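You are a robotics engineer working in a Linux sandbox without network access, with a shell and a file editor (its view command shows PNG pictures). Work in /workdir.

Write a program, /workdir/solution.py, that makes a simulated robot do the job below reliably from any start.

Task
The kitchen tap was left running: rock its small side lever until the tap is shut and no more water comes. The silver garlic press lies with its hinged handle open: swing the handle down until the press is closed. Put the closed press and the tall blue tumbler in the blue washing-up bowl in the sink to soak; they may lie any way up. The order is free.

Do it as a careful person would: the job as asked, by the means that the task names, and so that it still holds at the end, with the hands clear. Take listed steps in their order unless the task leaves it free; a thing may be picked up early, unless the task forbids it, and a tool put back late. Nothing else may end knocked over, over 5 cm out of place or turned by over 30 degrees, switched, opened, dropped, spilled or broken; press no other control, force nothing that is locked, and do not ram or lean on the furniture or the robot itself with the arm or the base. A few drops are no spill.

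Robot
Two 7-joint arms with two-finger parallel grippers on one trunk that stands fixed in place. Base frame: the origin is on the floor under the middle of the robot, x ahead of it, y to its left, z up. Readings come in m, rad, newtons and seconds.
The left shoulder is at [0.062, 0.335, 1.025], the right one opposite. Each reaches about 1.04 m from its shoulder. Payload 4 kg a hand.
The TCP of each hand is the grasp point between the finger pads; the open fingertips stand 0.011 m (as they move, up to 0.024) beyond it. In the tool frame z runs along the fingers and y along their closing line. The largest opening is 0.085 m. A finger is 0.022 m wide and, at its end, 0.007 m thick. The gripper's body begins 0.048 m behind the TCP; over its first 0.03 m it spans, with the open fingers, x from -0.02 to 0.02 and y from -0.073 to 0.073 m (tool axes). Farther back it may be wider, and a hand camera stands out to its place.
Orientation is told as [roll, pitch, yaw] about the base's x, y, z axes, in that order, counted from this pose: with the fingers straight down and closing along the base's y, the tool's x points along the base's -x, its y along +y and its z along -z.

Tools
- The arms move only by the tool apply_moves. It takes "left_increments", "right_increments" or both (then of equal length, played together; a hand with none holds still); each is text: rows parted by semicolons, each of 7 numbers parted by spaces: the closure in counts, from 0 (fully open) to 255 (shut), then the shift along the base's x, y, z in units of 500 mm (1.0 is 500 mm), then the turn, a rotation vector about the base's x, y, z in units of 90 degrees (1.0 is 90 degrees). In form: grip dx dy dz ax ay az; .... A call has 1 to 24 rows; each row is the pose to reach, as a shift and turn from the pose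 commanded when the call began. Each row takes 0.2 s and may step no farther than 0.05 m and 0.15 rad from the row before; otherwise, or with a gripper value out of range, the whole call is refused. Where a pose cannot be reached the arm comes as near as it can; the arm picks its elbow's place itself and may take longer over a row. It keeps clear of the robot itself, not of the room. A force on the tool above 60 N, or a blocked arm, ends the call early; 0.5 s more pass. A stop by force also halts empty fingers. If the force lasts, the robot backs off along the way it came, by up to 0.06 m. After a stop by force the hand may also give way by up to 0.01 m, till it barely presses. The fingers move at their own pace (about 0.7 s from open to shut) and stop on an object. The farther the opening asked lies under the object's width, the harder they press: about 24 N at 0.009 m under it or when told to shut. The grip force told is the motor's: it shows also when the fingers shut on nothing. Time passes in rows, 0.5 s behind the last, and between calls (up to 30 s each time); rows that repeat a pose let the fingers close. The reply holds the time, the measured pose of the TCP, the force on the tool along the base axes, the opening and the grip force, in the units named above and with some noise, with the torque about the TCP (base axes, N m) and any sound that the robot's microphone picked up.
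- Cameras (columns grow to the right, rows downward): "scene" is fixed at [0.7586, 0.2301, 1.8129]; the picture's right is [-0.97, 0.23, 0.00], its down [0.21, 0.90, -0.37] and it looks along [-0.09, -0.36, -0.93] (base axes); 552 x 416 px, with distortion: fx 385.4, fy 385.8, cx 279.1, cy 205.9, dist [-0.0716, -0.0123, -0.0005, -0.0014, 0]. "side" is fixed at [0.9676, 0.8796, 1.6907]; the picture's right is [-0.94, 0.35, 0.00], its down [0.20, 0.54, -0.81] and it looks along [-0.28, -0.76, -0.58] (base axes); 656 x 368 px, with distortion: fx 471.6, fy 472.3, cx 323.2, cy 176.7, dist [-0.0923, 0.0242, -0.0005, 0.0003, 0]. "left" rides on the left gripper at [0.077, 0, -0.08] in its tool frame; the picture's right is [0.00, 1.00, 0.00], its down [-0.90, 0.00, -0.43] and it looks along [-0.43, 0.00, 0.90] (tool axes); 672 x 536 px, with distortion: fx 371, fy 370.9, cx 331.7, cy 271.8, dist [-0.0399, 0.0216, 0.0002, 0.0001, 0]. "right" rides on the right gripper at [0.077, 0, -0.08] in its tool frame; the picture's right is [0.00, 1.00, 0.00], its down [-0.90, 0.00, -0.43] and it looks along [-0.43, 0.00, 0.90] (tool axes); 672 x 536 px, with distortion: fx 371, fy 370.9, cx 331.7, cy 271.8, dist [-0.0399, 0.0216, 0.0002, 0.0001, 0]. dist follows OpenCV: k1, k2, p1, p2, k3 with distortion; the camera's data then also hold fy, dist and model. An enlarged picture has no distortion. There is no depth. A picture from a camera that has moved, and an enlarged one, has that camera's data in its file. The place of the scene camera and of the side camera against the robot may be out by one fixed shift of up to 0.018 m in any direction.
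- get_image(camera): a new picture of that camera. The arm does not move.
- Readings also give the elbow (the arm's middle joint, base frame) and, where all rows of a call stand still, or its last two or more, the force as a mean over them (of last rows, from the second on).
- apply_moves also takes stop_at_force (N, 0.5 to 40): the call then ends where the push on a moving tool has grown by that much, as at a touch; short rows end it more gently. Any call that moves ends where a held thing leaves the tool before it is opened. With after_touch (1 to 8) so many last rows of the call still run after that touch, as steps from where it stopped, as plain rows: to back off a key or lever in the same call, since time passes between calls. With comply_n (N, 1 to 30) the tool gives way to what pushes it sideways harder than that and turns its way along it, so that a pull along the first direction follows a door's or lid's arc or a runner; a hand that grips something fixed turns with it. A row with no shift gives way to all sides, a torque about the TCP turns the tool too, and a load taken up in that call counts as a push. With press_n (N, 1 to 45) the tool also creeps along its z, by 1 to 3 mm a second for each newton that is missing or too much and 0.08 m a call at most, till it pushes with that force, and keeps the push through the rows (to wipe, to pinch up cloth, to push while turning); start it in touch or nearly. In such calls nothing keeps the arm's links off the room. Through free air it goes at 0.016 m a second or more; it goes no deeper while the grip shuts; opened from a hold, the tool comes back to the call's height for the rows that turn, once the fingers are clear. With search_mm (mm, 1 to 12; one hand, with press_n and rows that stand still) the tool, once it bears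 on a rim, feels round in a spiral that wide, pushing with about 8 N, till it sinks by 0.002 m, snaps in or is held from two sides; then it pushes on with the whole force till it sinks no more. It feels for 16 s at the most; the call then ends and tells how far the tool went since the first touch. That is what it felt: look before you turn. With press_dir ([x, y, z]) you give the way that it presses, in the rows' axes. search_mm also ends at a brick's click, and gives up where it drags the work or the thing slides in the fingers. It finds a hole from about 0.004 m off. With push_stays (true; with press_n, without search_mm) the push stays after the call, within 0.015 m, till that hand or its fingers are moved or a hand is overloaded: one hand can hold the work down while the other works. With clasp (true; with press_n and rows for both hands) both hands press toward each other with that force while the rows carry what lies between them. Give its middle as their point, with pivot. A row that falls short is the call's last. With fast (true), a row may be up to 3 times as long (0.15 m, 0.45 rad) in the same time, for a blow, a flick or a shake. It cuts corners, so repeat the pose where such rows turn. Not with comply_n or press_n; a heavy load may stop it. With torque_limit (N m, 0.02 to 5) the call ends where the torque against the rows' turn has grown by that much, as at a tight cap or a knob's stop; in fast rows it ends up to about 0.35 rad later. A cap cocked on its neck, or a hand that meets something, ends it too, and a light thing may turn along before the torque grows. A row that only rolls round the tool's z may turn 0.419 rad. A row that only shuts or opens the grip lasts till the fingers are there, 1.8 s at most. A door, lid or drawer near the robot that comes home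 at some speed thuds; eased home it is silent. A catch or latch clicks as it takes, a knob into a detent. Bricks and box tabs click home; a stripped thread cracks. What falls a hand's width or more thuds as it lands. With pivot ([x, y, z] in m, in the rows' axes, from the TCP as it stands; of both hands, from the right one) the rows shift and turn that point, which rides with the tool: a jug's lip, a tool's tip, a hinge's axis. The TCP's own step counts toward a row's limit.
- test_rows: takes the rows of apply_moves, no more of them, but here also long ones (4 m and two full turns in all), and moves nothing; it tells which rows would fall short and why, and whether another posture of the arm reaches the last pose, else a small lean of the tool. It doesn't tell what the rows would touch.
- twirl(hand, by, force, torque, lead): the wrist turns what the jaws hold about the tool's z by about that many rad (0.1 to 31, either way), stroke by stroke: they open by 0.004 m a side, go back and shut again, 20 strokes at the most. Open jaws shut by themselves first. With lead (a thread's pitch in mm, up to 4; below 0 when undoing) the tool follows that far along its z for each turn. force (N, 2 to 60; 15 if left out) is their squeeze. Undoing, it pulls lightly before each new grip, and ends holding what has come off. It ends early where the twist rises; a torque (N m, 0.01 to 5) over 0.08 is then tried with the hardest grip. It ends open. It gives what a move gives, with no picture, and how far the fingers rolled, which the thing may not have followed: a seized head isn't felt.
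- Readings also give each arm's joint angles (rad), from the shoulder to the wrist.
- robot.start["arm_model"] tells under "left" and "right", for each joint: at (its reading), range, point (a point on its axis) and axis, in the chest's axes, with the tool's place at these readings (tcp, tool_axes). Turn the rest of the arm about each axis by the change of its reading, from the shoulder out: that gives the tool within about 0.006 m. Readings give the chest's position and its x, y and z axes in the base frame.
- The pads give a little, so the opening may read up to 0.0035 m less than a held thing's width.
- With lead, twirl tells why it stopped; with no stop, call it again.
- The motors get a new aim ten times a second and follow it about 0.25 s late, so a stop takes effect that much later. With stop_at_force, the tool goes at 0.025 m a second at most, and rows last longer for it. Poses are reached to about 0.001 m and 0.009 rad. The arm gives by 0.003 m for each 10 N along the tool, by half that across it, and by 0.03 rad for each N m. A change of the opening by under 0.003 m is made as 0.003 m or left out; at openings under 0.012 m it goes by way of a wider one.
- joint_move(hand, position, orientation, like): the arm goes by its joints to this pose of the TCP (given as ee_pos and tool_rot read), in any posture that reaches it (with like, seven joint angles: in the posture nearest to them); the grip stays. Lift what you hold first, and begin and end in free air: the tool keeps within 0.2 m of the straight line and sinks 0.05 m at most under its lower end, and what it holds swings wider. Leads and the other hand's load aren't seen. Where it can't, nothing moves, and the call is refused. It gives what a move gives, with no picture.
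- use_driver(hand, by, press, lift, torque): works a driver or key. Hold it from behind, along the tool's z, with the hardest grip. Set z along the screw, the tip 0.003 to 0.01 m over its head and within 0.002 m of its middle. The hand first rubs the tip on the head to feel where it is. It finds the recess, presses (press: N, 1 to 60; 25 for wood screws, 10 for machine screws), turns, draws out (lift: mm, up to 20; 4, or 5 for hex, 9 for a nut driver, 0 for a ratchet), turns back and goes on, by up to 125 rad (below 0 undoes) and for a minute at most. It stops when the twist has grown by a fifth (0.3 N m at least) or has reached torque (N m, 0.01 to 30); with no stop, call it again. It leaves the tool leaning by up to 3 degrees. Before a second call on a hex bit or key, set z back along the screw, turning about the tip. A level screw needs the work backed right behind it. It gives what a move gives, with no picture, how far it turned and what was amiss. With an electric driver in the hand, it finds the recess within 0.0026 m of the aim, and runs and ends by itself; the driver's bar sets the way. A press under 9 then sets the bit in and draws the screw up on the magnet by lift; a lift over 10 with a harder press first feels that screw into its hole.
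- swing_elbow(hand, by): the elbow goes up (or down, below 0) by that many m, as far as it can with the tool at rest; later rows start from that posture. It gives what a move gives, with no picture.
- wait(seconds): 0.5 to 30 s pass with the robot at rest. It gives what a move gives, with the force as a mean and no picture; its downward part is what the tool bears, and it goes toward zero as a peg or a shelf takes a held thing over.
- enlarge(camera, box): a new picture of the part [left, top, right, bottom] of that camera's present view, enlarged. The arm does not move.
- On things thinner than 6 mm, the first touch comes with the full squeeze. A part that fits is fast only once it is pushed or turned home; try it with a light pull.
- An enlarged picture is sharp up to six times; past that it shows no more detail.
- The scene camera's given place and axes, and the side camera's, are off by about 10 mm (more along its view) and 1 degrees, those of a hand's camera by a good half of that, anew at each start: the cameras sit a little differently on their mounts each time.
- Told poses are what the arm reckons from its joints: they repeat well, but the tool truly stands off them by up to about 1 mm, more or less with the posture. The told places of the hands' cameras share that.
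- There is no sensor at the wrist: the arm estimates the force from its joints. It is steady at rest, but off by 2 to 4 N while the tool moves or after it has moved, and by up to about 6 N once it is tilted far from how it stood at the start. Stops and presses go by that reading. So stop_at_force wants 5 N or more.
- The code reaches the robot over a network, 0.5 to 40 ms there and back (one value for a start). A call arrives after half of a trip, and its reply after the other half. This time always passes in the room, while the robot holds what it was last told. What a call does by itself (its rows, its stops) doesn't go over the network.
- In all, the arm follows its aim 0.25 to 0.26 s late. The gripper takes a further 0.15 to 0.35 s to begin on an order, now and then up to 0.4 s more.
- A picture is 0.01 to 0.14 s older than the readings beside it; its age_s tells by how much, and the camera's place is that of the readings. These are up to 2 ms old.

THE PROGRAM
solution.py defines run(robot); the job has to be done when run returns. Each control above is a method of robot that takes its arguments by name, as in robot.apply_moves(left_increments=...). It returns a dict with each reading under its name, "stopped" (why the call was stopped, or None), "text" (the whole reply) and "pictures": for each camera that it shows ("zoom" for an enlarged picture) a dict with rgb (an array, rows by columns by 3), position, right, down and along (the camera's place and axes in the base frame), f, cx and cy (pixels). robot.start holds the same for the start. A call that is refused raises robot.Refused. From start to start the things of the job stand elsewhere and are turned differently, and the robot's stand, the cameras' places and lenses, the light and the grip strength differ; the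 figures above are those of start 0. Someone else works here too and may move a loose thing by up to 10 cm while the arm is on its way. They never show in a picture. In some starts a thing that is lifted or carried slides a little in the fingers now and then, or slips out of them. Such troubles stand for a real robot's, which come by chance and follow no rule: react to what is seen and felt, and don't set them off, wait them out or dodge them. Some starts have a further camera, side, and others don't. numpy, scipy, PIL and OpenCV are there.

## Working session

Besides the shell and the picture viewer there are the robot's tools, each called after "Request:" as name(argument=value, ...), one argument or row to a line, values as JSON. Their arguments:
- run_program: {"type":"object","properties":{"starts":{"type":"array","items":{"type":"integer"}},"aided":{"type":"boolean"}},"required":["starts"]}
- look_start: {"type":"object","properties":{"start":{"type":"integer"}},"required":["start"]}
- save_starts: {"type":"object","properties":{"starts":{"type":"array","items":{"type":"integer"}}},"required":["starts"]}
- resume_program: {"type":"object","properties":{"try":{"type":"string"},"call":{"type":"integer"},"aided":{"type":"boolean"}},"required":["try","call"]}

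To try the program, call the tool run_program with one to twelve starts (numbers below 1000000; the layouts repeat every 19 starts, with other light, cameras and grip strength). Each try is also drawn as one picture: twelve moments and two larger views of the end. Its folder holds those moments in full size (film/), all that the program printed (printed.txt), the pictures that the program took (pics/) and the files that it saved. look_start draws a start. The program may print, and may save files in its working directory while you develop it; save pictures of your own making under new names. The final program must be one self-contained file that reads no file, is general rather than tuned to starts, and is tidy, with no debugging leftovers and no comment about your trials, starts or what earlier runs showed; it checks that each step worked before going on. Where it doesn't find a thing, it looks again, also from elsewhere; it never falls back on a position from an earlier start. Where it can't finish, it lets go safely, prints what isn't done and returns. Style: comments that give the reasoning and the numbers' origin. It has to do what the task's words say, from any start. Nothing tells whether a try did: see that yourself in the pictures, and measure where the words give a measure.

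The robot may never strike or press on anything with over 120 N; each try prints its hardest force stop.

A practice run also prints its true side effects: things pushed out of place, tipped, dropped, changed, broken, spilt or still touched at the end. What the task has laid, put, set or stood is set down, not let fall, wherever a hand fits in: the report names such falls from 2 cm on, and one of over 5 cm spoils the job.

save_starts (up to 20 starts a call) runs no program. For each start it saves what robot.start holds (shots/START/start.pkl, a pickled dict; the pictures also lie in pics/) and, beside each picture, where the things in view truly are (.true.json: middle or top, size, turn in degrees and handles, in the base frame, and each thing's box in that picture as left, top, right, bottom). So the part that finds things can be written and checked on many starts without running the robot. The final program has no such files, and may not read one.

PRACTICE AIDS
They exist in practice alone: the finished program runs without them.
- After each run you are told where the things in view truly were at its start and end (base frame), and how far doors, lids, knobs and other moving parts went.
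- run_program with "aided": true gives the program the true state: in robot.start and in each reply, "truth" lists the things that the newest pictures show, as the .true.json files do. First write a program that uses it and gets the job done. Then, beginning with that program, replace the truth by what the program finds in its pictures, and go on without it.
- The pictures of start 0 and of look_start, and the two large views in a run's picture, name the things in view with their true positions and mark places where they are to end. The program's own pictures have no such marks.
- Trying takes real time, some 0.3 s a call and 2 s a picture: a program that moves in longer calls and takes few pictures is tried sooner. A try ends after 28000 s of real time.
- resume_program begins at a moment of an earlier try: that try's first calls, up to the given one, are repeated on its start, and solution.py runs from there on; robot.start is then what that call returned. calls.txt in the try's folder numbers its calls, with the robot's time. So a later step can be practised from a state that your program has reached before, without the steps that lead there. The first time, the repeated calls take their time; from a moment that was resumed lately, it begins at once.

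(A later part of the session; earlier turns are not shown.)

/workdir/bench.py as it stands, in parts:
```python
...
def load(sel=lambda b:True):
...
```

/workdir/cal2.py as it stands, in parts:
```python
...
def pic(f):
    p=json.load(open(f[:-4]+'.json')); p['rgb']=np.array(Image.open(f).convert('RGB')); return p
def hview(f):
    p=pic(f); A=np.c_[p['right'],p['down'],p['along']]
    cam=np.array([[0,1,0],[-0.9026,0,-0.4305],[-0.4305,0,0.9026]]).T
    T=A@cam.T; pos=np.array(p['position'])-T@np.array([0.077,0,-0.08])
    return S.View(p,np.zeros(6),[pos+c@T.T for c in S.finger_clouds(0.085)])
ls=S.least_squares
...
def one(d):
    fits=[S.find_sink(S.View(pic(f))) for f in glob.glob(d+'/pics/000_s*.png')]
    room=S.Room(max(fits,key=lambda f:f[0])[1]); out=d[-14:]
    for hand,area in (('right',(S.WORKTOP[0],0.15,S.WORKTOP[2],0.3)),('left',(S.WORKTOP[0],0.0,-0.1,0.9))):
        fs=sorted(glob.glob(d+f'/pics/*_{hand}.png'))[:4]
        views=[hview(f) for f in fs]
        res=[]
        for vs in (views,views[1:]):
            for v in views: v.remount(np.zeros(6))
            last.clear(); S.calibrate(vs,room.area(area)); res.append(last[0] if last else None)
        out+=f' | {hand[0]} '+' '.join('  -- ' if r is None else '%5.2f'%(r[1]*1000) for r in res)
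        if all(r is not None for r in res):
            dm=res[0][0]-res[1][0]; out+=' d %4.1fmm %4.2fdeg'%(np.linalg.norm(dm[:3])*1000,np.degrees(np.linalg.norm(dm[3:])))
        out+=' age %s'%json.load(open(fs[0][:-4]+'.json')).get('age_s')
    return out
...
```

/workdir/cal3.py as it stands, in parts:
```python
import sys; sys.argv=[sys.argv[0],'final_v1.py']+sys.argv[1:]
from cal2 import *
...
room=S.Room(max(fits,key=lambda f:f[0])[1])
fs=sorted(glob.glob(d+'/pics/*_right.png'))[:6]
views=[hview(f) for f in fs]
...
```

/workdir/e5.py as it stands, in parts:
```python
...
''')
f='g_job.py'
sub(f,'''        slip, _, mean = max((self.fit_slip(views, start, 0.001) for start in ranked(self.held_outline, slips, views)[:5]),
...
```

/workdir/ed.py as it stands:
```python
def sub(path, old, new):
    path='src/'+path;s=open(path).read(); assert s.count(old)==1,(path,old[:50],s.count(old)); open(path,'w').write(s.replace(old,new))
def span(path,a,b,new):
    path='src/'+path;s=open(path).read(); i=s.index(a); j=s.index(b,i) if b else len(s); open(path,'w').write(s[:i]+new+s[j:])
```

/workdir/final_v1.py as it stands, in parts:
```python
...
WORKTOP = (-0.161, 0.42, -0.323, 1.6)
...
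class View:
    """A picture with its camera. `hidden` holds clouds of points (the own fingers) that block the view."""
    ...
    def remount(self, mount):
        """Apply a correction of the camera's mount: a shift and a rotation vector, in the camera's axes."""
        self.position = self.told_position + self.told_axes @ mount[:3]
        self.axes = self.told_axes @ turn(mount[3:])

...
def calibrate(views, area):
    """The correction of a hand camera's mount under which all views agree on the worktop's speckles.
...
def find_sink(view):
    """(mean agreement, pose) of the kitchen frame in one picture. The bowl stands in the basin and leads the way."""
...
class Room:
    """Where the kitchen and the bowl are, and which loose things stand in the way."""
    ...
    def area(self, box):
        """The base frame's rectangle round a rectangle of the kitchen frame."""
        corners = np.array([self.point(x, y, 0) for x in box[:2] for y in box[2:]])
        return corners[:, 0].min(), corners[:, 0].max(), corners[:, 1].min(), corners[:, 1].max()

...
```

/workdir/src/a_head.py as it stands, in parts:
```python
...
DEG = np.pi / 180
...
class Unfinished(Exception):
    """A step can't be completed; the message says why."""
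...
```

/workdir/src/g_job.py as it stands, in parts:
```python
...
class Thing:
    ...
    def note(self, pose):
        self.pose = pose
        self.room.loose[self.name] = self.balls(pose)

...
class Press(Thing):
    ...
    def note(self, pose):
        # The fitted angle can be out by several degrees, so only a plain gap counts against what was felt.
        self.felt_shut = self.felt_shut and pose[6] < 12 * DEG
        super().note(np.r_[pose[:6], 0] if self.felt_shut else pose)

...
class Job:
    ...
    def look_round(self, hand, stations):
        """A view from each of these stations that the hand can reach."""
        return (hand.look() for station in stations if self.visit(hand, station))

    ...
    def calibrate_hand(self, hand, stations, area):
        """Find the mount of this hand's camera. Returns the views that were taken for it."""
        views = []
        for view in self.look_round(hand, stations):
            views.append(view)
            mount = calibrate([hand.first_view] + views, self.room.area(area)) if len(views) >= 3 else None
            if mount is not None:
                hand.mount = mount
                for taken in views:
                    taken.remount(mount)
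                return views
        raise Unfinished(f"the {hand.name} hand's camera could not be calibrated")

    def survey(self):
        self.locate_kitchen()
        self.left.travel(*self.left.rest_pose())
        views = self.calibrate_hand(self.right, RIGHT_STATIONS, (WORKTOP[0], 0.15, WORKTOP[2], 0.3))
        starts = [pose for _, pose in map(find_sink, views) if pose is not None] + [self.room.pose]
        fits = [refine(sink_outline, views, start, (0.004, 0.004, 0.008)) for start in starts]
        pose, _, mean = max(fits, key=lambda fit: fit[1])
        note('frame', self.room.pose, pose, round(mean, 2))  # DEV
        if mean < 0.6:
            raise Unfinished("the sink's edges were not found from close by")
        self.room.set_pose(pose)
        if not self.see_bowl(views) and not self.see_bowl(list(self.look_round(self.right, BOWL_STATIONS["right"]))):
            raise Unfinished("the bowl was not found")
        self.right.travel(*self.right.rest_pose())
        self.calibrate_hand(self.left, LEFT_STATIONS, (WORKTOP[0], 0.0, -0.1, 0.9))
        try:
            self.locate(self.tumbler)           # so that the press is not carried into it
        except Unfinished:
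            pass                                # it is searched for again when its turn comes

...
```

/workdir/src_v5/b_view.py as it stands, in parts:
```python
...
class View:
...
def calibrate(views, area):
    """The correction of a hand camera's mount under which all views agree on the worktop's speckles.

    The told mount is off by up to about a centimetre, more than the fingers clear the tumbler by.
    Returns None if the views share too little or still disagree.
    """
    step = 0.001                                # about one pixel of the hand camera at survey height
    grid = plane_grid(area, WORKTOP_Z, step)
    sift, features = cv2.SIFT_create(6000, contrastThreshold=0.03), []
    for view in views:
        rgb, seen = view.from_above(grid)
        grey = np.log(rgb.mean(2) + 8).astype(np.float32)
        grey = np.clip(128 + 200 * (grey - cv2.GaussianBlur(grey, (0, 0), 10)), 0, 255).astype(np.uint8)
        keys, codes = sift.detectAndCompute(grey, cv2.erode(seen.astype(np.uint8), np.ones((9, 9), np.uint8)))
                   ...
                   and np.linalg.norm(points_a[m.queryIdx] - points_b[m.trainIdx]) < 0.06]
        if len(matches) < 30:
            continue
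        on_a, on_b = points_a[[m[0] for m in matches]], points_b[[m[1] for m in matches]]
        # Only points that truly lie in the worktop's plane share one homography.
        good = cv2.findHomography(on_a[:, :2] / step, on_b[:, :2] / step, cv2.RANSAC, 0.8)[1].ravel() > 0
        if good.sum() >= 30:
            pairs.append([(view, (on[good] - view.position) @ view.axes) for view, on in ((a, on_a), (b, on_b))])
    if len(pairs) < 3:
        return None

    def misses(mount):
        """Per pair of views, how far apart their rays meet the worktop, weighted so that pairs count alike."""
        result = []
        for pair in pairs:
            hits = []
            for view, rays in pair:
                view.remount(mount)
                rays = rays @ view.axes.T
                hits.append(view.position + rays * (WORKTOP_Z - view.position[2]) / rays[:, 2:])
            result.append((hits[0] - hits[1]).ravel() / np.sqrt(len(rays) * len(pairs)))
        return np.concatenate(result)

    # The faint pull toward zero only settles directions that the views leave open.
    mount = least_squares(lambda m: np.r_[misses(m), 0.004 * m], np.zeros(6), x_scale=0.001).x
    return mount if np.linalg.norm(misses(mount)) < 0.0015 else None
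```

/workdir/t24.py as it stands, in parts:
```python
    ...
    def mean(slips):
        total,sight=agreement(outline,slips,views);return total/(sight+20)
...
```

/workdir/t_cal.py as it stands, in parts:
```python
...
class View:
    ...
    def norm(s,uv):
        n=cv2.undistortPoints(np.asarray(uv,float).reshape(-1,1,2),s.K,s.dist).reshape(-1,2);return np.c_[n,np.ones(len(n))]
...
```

```bash
cd /workdir; cat > cal4.py <<'E'
import sys; sys.argv=[sys.argv[0],'final_v1.py']+sys.argv[1:]
from cal2 import *
from scipy.optimize import least_squares as LS
d=sys.argv[2]
fits=[S.find_sink(S.View(pic(f))) for f in glob.glob(d+'/pics/000_s*.png')]
room=S.Room(max(fits,key=lambda f:f[0])[1])
fs=sorted(glob.glob(d+'/pics/*_right.png'))[:6]
views=[hview(f) for f in fs]
got={}
def spy2(f,x0,**k):
    cells=dict(zip(f.__code__.co_freevars,[c.cell_contents for c in f.__closure__])); m=cells['misses']
    got['pairs']=dict(zip(m.__code__.co_freevars,[c.cell_contents for c in m.__closure__]))['pairs']; return ls(f,x0,**k)
S.least_squares=spy2
S.calibrate(views,room.area((S.WORKTOP[0],0.15,S.WORKTOP[2],0.3)))
pairs=[[(views.index(v),r[::5]/r[::5,2:]) for v,r in p] for p in got['pairs']]
def res(mount,dz=0,f=0,k=0,tilt=(0,0),per=None):
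    out=[]
    for p in pairs:
        h=[]
        for i,r in p:
            v=views[i]; v.remount(mount+(0 if per is None else per[i]))
            r=r.copy(); r[:,:2]*=(1+f+k*(r[:,:2]**2).sum(1))[:,None]
            r=r@v.axes.T; n=np.array([*tilt,1.0]); c=np.array([.6,-.2,S.WORKTOP_Z+dz])
            h.append(v.position+r*(((c-v.position)@n)/(r@n))[:,None])
        out.append((h[0]-h[1]).ravel()/np.sqrt(len(r)*len(pairs)))
    return np.concatenate(out)
def fit(name,n,g):
    r=LS(lambda x:np.r_[g(x),0.004*x[:6],0.002*x[6:]],np.zeros(6+n),x_scale=.001); print(name,(r.x[:3]*1000).round(1),np.degrees(r.x[3:6]).round(2),r.x[6:].round(4),round(np.linalg.norm(g(r.x))*1000,2)); return r.x
np.set_printoptions(suppress=True,linewidth=200)
fit('plain',0,lambda x:res(x))
fit('dz',1,lambda x:res(x[:6],dz=x[6]))
fit('f',1,lambda x:res(x[:6],f=x[6]))
fit('f,k',2,lambda x:res(x[:6],f=x[6],k=x[7]))
fit('tilt',3,lambda x:res(x[:6],dz=x[6],tilt=x[7:9]))
x=fit('per',36,lambda x:np.r_[res(x[:6],per=x[6:].reshape(6,6)),0.02*x[6:]])
for p in x[6:].reshape(6,6): print((p[:3]*1000).round(1),np.degrees(p[3:]).round(2))
E
python3 cal4.py runs/029_start1999; python3 - <<'E'
import json,glob
for f in sorted(glob.glob('/workdir/runs/029_start1999/pics/*_right.json')): 
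    j=json.load(open(f)); print(f[-14:],j['position'],j['along'],j['right'])
E
```

```text
plain [ 1.9 -4.  -6. ] [-0.7  -0.01 -0.17] [] 2.05
dz [ 2.  -4.  -6.1] [-0.7  -0.01 -0.16] [0.0001] 2.05
f [  2.7  -4.9 -16.9] [-0.82 -0.09 -0.13] [-0.0263] 1.99
f,k [  3.1  -4.5 -14.9] [-0.77 -0.14 -0.14] [-0.0228  0.0051] 1.98
tilt [ 1.9 -4.1 -6.3] [-0.7  -0.   -0.15] [ 0.0005 -0.0003 -0.0076] 2.0
per [ 2.8 -3.6 -3.6] [-0.72 -0.06 -0.19] [ 0.0003 -0.0003  0.0012 -0.0017 -0.0003 -0.0009  0.0003 -0.0001 -0.0001  0.0007  0.0009  0.0006 -0.0005 -0.0009 -0.0016  0.0013 -0.0019  0.0011  0.0002  0.0006 -0.0001 -0.0006  0.0008  0.0008
 -0.0012  0.0008  0.0014 -0.0007 -0.0001 -0.0032  0.0009 -0.0001 -0.0009  0.0005  0.0005  0.0014] 0.34
[ 0.3 -0.3  1.2] [-0.1  -0.02 -0.05]
[ 0.3 -0.1 -0.1] [0.04 0.05 0.04]
[-0.5 -0.9 -1.6] [ 0.08 -0.11  0.06]
[ 0.2  0.6 -0.1] [-0.03  0.04  0.05]
[-1.2  0.8  1.4] [-0.04 -0.   -0.18]
[ 0.9 -0.1 -0.9] [0.03 0.03 0.08]
000_right.json [0.2884, -0.2781, 1.2351] [0.4276, -0.001, -0.904] [0.0081, 1.0, 0.0028]
005_right.json [0.5447, -0.2245, 1.3058] [-0.0109, -0.0012, -1.0] [-0.0121, -0.9999, 0.0013]
007_right.json [0.5041, -0.1382, 1.2811] [0.265, -0.2754, -0.9241] [-0.7174, -0.6967, 0.002]
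010_right.json [0.7037, -0.1249, 1.3312] [0.2757, 0.0528, -0.9598] [0.1917, -0.9814, 0.0011]
012_right.json [0.4314, -0.2672, 1.3109] [0.3458, 0.1568, -0.9251] [0.4098, -0.9122, -0.0014]
015_right.json [0.5841, -0.0772, 1.3013] [-0.0915, -0.0149, -0.9957] [0.1602, -0.9871, 0.0]
```

```bash
cd /workdir; cat > solution.py <<'E'
import cv2, numpy as np
def run(robot):
    ref = None
    print(robot.start["text"][:900])
    for i in range(4):
        r = robot.get_image(camera="right")
        p = r["pictures"]["right"]
        g = p["rgb"].mean(2).astype(np.float32)[20:276, 300:556].copy()
        ref = g if ref is None else ref
        print(r.get("t"), p["position"], p["along"], p["right"], p.get("age_s"), cv2.phaseCorrelate(ref.copy(), g.copy())[0])
        w = robot.wait(seconds=0.7)
        print("   ", w["right_ee_pos"], w["right_tool_rot"], w["right_joint angles"], w.get("chest position"), w.get("chest axes"))
E
echo ok
```

```text
ok
```

Request:
resume_program(
  try="029_start1999",
  call=4,
)

```text
start 1999: the program ran to its end; ended at 27 s after 8 calls; force stops 0; side effects: none; picture: runs/030_start1999/film.png
truly, at the start (base frame, m): kitchen tap middle [0.948, -0.101, 0.965], turned to 14.0 degrees (shut 0.0, open 40.0); garlic press handle middle [0.502, -0.214, 0.988], turned to 59.9 degrees (shut 0.0, open 115.0); garlic press middle [0.52, -0.264, 0.916], turned 20.0 degrees; washing-up bowl middle [0.785, 0.065, 0.798], turned 180.0 degrees; tall tumbler middle [0.547, 0.134, 1.003], turned -108.0 degrees; floral tea towel middle [0.585, -0.522, 1.213], its own corners [[0.584, -0.535, 1.485], [0.655, -0.552, 1.194], [0.596, -0.524, 0.989], [0.491, -0.556, 1.106]], 11% lying open; small pot holder middle [0.576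, -0.544, 1.361], its own corners [[0.575, -0.545, 1.424], [0.522, -0.529, 1.361], [0.577, -0.541, 1.301], [0.631, -0.542, 1.363]], 34% lying open
truly, at the end (base frame, m): kitchen tap middle [0.948, -0.101, 0.965], turned to 14.0 degrees (shut 0.0, open 40.0); garlic press handle middle [0.502, -0.214, 0.988], turned to 59.9 degrees (shut 0.0, open 115.0); garlic press middle [0.52, -0.264, 0.916], turned 20.0 degrees; washing-up bowl middle [0.785, 0.065, 0.798], turned 180.0 degrees; tall tumbler middle [0.547, 0.134, 1.003], turned -108.0 degrees; hand soap bottle pump middle [0.881, -0.203, 1.103], slid to -0.0 (shut 0.0, open 0.014); floral tea towel middle [0.585, -0.522, 1.213], its own corners [[0.584, -0.535, 1.485], [0.655, -0.552, 1.194], [0.596, -0.524, 0.989], [0.491, -0.556, 1.106]], 11% lying open; dish paste tub middle [0.825, -0.293, 0.965], turned 180.0 degrees; sponge middle [0.798, -0.382, 1.008]; mug middle [0.717, 0.48, 0.952], turned 140.0 degrees; soap block middle [0.8, -0.367, 0.949], turned 180.0 degrees; sponge basket middle [0.815, -0.325, 0.938], turned 180.0 degrees; hand soap bottle middle [0.895, -0.203, 0.99], turned -90.0 degrees; dish rag middle [0.924, 0.024, 1.162], its own corners [[0.954, 0.003, 1.102], [0.904, 0.061, 1.109], [0.9, 0.039, 1.118], [0.942, -0.023, 1.122]], 24% lying open; small pot holder middle [0.576, -0.544, 1.361], its own corners [[0.575, -0.545, 1.424], [0.522, -0.529, 1.361], [0.577, -0.541, 1.301], [0.631, -0.542, 1.363]], 34% lying open
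truly, parts that move: kitchen tap turns from 0 (shut) to 40 (open) degrees: 14 at the start, 14 to 14 on the way, 14 at the end; garlic press handle turns from 0 (shut) to 115 (open) degrees: 59.9 at the start, 59.9 to 59.9 on the way, 59.9 at the end; hand soap bottle pump slides from 0 (shut) to 14 (open) mm: -0 at the start, -0 to -0 on the way, -0 at the end
t: 21.7
left_ee_pos: [0.43, 0.4201, 1.24]
left_tool_rot: [0.002, 0.349, -3.14]
left_force: [-1.1, -0.1, -1.0]
left_ft_torque: [0.05, -0.22, -0.01]
left_gripper_width: 0.0853
left_gripper_force: 0.1
left_joint angles: [-0.29, -0.056, 0.04, 1.351, -0.11, 1.517, 0.318]
left_elbow: [0.0361, 0.3281, 1.4449]
right_ee_pos: [0.5097, -0.1436, 1.1699]
right_tool_rot: [0.002, 0.838, 2.344]
right_force: [1.3, 1.4, 0.7]
right_ft_torque: [-0.06, 0.23, -0.13]
right_gripper_width: 0.0853
right_gripper_force: 0.0
right_joint angles: [0.888, 0.349, 0.016, 1.36, 0.827, 1.555, -1.74]
right_elbow: [0.1551, -0.222, 1.42]
chest position: [-0.0, 0.0001, 1.0249]
chest axes: [[1.0, 0.0, 0.0], [0.0, 1.0, 0.0], [0.0, 0.0, 1.0]]
None [ 0.5041 -0.1382  1.2811] [ 0.2651 -0.2753 -0.9241] [-0.7175 -0.6966  0.0017] 0.087 (0.0, 0.0)
    [0.5097, -0.1437, 1.1697] [0.002, 0.838, 2.344] [0.888, 0.349, 0.016, 1.36, 0.826, 1.555, -1.74] [-0.0, 0.0001, 1.0249] [[1.0, 0.0, 0.0], [0.0, 1.0, 0.0], [0.0, 0.0, 1.0]]
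None [ 0.5041 -0.1382  1.281 ] [ 0.2646 -0.2753 -0.9243] [-0.7173 -0.6967  0.0022] 0.073 (-0.18935580081901549, -0.32715495011078133)
    [0.5097, -0.1437, 1.1697] [0.002, 0.838, 2.344] [0.888, 0.349, 0.016, 1.36, 0.826, 1.555, -1.74] [-0.0, 0.0001, 1.0249] [[1.0, 0.0, 0.0], [0.0, 1.0, 0.0], [0.0, 0.0, 1.0]]
None [ 0.5041 -0.1382  1.281 ] [ 0.2645 -0.2754 -0.9243] [-0.7173 -0.6967  0.0023] 0.082 (-0.19330280068191996, -0.36695981964217594)
    [0.5097, -0.1437, 1.1697] [0.002, 0.838, 2.344] [0.888, 0.349, 0.016, 1.36, 0.826, 1.555, -1.74] [-0.0, 0.0001, 1.0249] [[1.0, 0.0, 0.0], [0.0, 1.0, 0.0], [0.0, 0.0, 1.0]]
None [ 0.5041 -0.1382  1.281 ] [ 0.2645 -0.2753 -0.9243] [-0.7173 -0.6967  0.0023] 0.081 (-0.20248598721457256, -0.35046606096946675)
    [0.5097, -0.1437, 1.1697] [0.002, 0.838, 2.344] [0.888, 0.349, 0.016, 1.36, 0.826, 1.555, -1.74] [-0.0, 0.0001, 1.0249] [[1.0, 0.0, 0.0], [0.0, 1.0, 0.0], [0.0, 0.0, 1.0]]
```

```bash
cd /workdir; cp -r src src_v6; python3 - <<'E'
from ed import *
sub('b_view.py','''    Returns None if the views share too little or still disagree.
''','''    Also returns by how much the views still disagree, which is infinite if they share too little.
''')
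sub('b_view.py','''    if len(pairs) < 3:
        return None
''','''    if len(pairs) < 3:
        return np.zeros(6), np.inf
''')
sub('b_view.py','''    return mount if np.linalg.norm(misses(mount)) < 0.0015 else None''','''    return mount, np.linalg.norm(misses(mount))''')
span('g_job.py','''        views = []
        for view in self.look_round(hand, stations):
            views.append(view)
            mount = calibrate(''','''    def survey(self):''','''        # Depending on the posture, the tool stands up to 1 mm off its told place, so two slanting views may
        # disagree by 3 or 4 mm. Wherever such errors show, further views are taken to average them out.
        views, mount, miss = [], hand.mount, np.inf
        for view in self.look_round(hand, stations):
            views.append(view)
            if len(views) >= 3:
                mount, miss = calibrate([hand.first_view] + views, self.room.area(area))
                note('calib', hand.name, mount[:3] * 1000, mount[3:] / DEG, round(miss * 1000, 2))  # DEV
            if miss < 0.001:
                break
        if miss > 0.005:
            raise Unfinished(f"the {hand.name} hand's camera could not be calibrated")
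        hand.mount = mount
        for view in views:
            view.remount(mount)
        return views

''')
E
./build.sh; cat src/c_match.py; cat dev_tail.py; cat sm.sh lg.sh
```

```text
1678 solution.py
# ---------------------------------------------------------------------------------------------------------
# Matching outlines to pictures
# An outline is a function of (poses, eye): for each of n poses, seen from the point `eye`, it gives m points
# on the thing's edges (n, m, 3), the edges' directions there (n, m, 3) and weights (n, m).
# ---------------------------------------------------------------------------------------------------------
def join(parts):
    """One outline from several (points, directions, weights), each with its entries broadcast."""
    parts = [(p, np.broadcast_to(d, p.shape), np.broadcast_to(w, p.shape[:2])) for p, d, w in parts]
    return [np.concatenate(column, 1) for column in zip(*parts)]


def line(a, b, count, weight=1.0):
    """A straight edge; a and b are (n, 3)."""
    share = ((np.arange(count) + 0.5) / count)[:, None]
    return a[:, None] + share * (b - a)[:, None], unit(b - a)[:, None], weight


def circle(centre, axis, radius, count, weight=1.0):
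    first = unit(np.cross(axis, [0.3, 0.5, 0.1]))[..., None, :]
    second = np.cross(np.asarray(axis)[..., None, :], first)
    angle = np.linspace(0, 2 * np.pi, count, endpoint=False)[:, None]
    return (centre[:, None] + radius * (first * np.cos(angle) + second * np.sin(angle)),
            second * np.cos(angle) - first * np.sin(angle), weight)


def flanks(a, b, radius_a, radius_b, eye, count, weight=1.0):
    """The two sides of a round rod or slim cone from a to b, as seen from `eye`."""
    axis = unit(b - a)
    toward = eye - a - axis * ((eye - a) * axis).sum(1, keepdims=True)
    lean = np.minimum(radius_a / np.linalg.norm(toward, axis=1, keepdims=True), 1.0)
    normals = [unit(toward) * lean + side * np.cross(axis, unit(toward)) * np.sqrt(1 - lean ** 2) for side in (1, -1)]
    return [line(a + radius_a * n, b + radius_b * n, count, weight) for n in normals]


def agreement(outline, poses, views):
    """Per pose: the summed agreement of its outline with the views' edges, and the weight that is in sight."""
    total, sight = np.zeros(len(poses)), np.zeros(len(poses))
    for view in views:
        points, directions, weights = outline(poses, view.position)
        pixels = view.pixels(points)
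        run = unit(view.pixels(points + 0.001 * directions) - pixels)
        field = view.sample(view.edges, pixels)
        along = field[..., 0] * (run[..., 0] ** 2 - run[..., 1] ** 2) + field[..., 1] * 2 * run[..., 0] * run[..., 1]
        # A negative weight marks a place where an edge would speak against the pose; lack of one proves nothing.
        total += (weights * np.where(weights < 0, np.maximum(along, 0), along)).sum(1)
        sight += (np.maximum(weights, 0) * field[..., 2]).sum(1)
    return total, sight


def merit(total, sight):
    """What ranks poses. Edges that are due but missing count against one, or showing more outline would pay."""
    return total - 0.35 * sight


def refine(outline, views, pose, spread, rounds=10, batch=120):
    """Climb from `pose` to the best fit nearby (cross-entropy search). Gives the pose, its merit and its mean."""
    random = np.random.default_rng(0)
    best, spread = np.array(pose, float), np.array(spread, float)
    for _ in range(rounds):
        poses = best + spread * random.standard_normal((batch, len(best))) * random.random((batch, 1)) * 1.7
        poses[0] = best
        total, sight = agreement(outline, poses, views)
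        order = np.argsort(-merit(total, sight))
        best = poses[order[0]]
        spread = 0.5 * spread + 0.5 * np.sqrt(np.mean((poses[order[:batch // 10]] - best) ** 2, 0))
    return best, merit(total, sight)[order[0]], total[order[0]] / max(sight[order[0]], 1.0)


def ranked(outline, poses, views):
    return poses[np.argsort(-merit(*agreement(outline, poses, views)))]


def best_of(outline, poses, views):
    """Of the poses that aren't None, the one that agrees best; None if there is none."""
    poses = np.array([pose for pose in poses if pose is not None])
    return ranked(outline, poses, views)[0] if len(poses) else None


def witnesses(outline, pose, views, least):
    """How many of the views bear the pose out by themselves, each with half of the outline in sight."""
    count = 0
    for view in views:
        (total,), (sight,) = agreement(outline, pose[None], [view])
        count += total > least * sight and sight > 0.5 * np.maximum(outline(pose[None], view.position)[2], 0).sum()
    return count


def sweep(view, figure, z, area, headings, step, count, length=0.0):
    """The best places (score, x, y, heading) of a flat figure at height z, all over `area`.

    The figure is an outline about the origin. Seen from above it looks the same everywhere, so one
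    correlation per heading tries all places. Places within `length` along one heading count as one.
    """
    points, directions, weights = (part[0] for part in figure)
    reach = int(np.linalg.norm(points, axis=1).max() / step) + 2
    grid = plane_grid(np.array(area) + reach * step * np.array([-1, 1, -1, 1]), z, step)
    field = edge_field(*view.from_above(grid))
    best, best_heading = np.full(grid.shape[:2], -1.0, np.float32), np.zeros(grid.shape[:2])
    for heading in headings:
        spin = turn(heading * Z)
        column, row = (np.round(points @ spin.T / step).astype(int)[:, :2] + reach).T
        angle = 2 * heading_of((directions @ spin.T).T)
        score = 0
        for channel, part in enumerate((np.cos(angle), np.sin(angle))):
            kernel = np.zeros((2 * reach + 1, 2 * reach + 1), np.float32)
            np.add.at(kernel, (row, column), weights * part / weights[weights > 0].sum())
            score = score + cv2.filter2D(field[..., channel], -1, kernel, borderType=cv2.BORDER_CONSTANT)
        best_heading[score > best] = heading
        best = np.maximum(best, score)
    best, best_heading, grid = (a[reach:-reach, reach:-reach] for a in (best, best_heading, grid))
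    found = []
    for _ in range(count):
        place = np.unravel_index(best.argmax(), best.shape)
        if best[place] > 0.1:
            found.append((best[place], *grid[place][:2], best_heading[place]))
        offset = np.abs((grid - grid[place]) @ turn(best_heading[place] * Z))
        best[(offset[..., 0] < 0.013 + length) & (offset[..., 1] < 0.008)] = -1
    return found




import pickle
LOOKS=[]
def dev_look(hand,reply):
    pic=dict(reply['pictures'][hand.name]);pic['rgb']=cv2.imencode('.png',pic['rgb'])[1]
    tr=[t for t in reply.get('truth',[]) if 'press' in t['name'] or 'tumbler' in t['name'] or 'bowl' in t['name'] or 'tap' in t['name']]
    LOOKS.append((hand.name,pic,hand.position,hand.axes,hand.opening,[],tr))
    out=[]
    for t in tr:
        k=t['name'].split()[-1];v=(t['centre'],t.get('now'),t.get('yaw'),t.get('tilt'))
        if LAST.get(k)!=v:
            LAST[k]=v;out.append('| %s %s'%(k,t['now']) if 'now' in t else '| %s %s %s %s'%(k,t['centre'],t.get('yaw'),t.get('tilt')))
    note('LOOK',len(LOOKS)-1,hand.name[0],*out)
LAST={}
def dev_end(job):
    pickle.dump({'looks':LOOKS,'mounts':{h.name:h.mount for h in (job.left,job.right)},'frame':job.room.pose},open('looks.pkl','wb'))
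LOG=open('log.txt','w')
def note(*a): print(*a,file=LOG,flush=True)
#!/bin/sh
# summary of runs: sm.sh dirs...
for d in "$@"; do echo "== $d $(cat $d/printed.txt | tail -3 | cut -c1-200)"; awk '/^   t /{t=$2} /FOUND|FELT|unsure|set down|FAIL|refus|SLID|sound|heard|ABORT|LOST/{printf "%s %s; ", t, $0} /STOP/{s=$0; sub(/.*STOP/,"",s); if (s ~ /force on the tool changed/) s="F"; printf "%s %s z%s STOP %s; ", t, substr($3,1,1), "", s}' $d/log.txt | sed -E 's/garlic //g; s/ +/ /g; s/ 0\. 0\. / /g; s/(\.[0-9]{3})[0-9]/\1/g; s/FOUND //g; s/ zs? ?STOP/ STOP/g'; echo; done
#!/bin/sh
# lg.sh rundir from_t to_t : compact log
awk -v a=$2 -v b=$3 '/^   t /{t=$2} t>=a&&t<=b' $1/log.txt | sed -E 's/\| tap [^|]*//; s/\| bowl [^|]*//; s/\| handle \[[^]]*\]/h/; s/STOP stopped in row ([0-9]+) \([a-z ]*\): the/STOP r\1/; s/ +/ /g; s/ 0\. 0\. / /; s/(right|left) //' | cut -c1-${4:-135}
```

Request:
run_program(
  starts=[1999],
)

```text
start 1999: the program ran to its end; ended at 559 s after 217 calls; force stops 0; side effects: none; picture: runs/031_start1999/film.png
truly, at the start (base frame, m): kitchen tap middle [0.948, -0.101, 0.965], turned to 14.0 degrees (shut 0.0, open 40.0); garlic press handle middle [0.502, -0.214, 0.988], turned to 59.9 degrees (shut 0.0, open 115.0); garlic press middle [0.52, -0.264, 0.916], turned 20.0 degrees; washing-up bowl middle [0.785, 0.065, 0.798], turned 180.0 degrees; tall tumbler middle [0.547, 0.134, 1.003], turned -108.0 degrees; floral tea towel middle [0.585, -0.522, 1.213], its own corners [[0.584, -0.535, 1.485], [0.655, -0.552, 1.194], [0.596, -0.524, 0.989], [0.491, -0.556, 1.106]], 11% lying open; small pot holder middle [0.576, -0.544, 1.361], its own corners [[0.575, -0.545, 1.424], [0.522, -0.529, 1.361], [0.577, -0.541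, 1.301], [0.631, -0.542, 1.363]], 34% lying open
truly, at the end (base frame, m): kitchen tap middle [0.942, -0.101, 0.958], turned to -0.0 degrees (shut 0.0, open 40.0); garlic press handle middle [0.771, 0.058, 0.764], turned to -0.0 degrees (shut 0.0, open 115.0); garlic press middle [0.783, 0.065, 0.751], turned 119.0 degrees; washing-up bowl middle [0.785, 0.065, 0.798], turned 180.0 degrees; tall tumbler middle [0.787, 0.055, 0.802], turned 131.0 degrees; floral tea towel middle [0.585, -0.522, 1.213], its own corners [[0.584, -0.535, 1.485], [0.655, -0.552, 1.194], [0.596, -0.524, 0.989], [0.491, -0.556, 1.106]], 11% lying open; small pot holder middle [0.576, -0.544, 1.361], its own corners [[0.575, -0.545, 1.424], [0.522, -0.529, 1.361], [0.577, -0.541, 1.301], [0.631, -0.542, 1.363]], 34% lying open; mug middle [0.717, 0.48, 0.952], turned 140.0 degrees; pot holder middle [0.769, -0.532, 1.402], its own corners [[0.769, -0.535, 1.487], [0.708, -0.506, 1.397], [0.772, -0.548, 1.323], [0.821, -0.493, 1.397]], 40% lying open; sponge middle [0.798, -0.382, 1.008]
truly, parts that move: kitchen tap turns from 0 (shut) to 40 (open) degrees: 14 at the start, -0 to 14 on the way, -0 at the end; garlic press handle turns from 0 (shut) to 115 (open) degrees: 59.9 at the start, -0 to 59.9 on the way, -0 at the end; hand soap bottle pump slides from 0 (shut) to 14 (open) mm: -0 at the start, -0 to -0 on the way, -0 at the end; dish soap bottle pump slides from 0 (shut) to 14 (open) mm: -0 at the start, -0 to -0 on the way, -0 at the end
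```

```bash
cd /workdir; grep -E "calib|frame|bowl |held|stream" runs/031_start1999/log.txt | tr '\n' ';' | sed -E 's/ +/ /g'; echo; ./sm.sh runs/031_start1999
```

```text
calib right [ 1.652 -3.0581 -6.2372] [-0.5588 0.0809 -0.1205] 1.5;calib right [ 3.8721 -5.1286 -5.5907] [-0.8433 -0.2625 -0.1946] 2.05;calib right [ 2.4103 -3.9904 -5.9926] [-0.7033 -0.0663 -0.1618] 1.94;frame [ 0.6403 -0.1055 -0.0119] [ 0.6373 -0.0965 -0.0054] 0.89;bowl [0.7839 0.063 ];calib left [-4.8275 3.523 1.9418] [0.0184 0.0139 0.6445] 0.4;stream 0.8192571410020526;stream 0.20264592094826978;held 0.76;held 0.52;held 0.88;held 0.82;held 0.85;held 0.94;held 0.91;held 0.97;held 0.91;held 1.01;bowl None;bowl [0.7846 0.0628];bowl [0.7849 0.0624];bowl [0.7846 0.0632];held 0.43;held 0.74;held 0.73;held 0.68;held 0.59;bowl [0.7859 0.0573];bowl [0.7844 0.0658];bowl [0.7847 0.0661];bowl [0.7845 0.066 ];
== runs/031_start1999 
79.5 tumbler [0.547 0.135 1.003 ]; 98.9 r STOP F; 125.7 press [ 0.490 -0.183 0.924 -1.222 1.053]; 153.1 r STOP F; 153.1 FELT True 0.009; 176.2 press [ 0.489 -0.184 0.924 5.070 0. ]; 207.4 SLID [-2.500 -0.250 5.507] [-0.241 -4.296 -0.310] 0.85; 210.4 r STOP F; 238.8 press [ 0.476 -0.137 0.924 5.479 0. ]; 267.4 r STOP F; 267.4 FELT True 0.009; 292.3 press [ 0.476 -0.137 0.924 5.479 0. ]; 342.8 press [ 0.493 -0.216 0.924 5.259 0. ]; 407.1 r STOP F; 407.1 set down [-0.000 -0.000 0.000]; 430.0 press [0.710 0.023 0.759 0.505 0.018]; 463.8 tumbler [0.548 0.135 1.003 ]; 497.6 SLID [-6.503 -1.722 4.964] [-1.666 7.054 -0.899] 0.73; 524.8 l STOP F; 524.8 set down [-0.005 0.001 -0.003]; 546.5 tumbler [0.786 0.056 0.806 3.832 1.530]; 
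```

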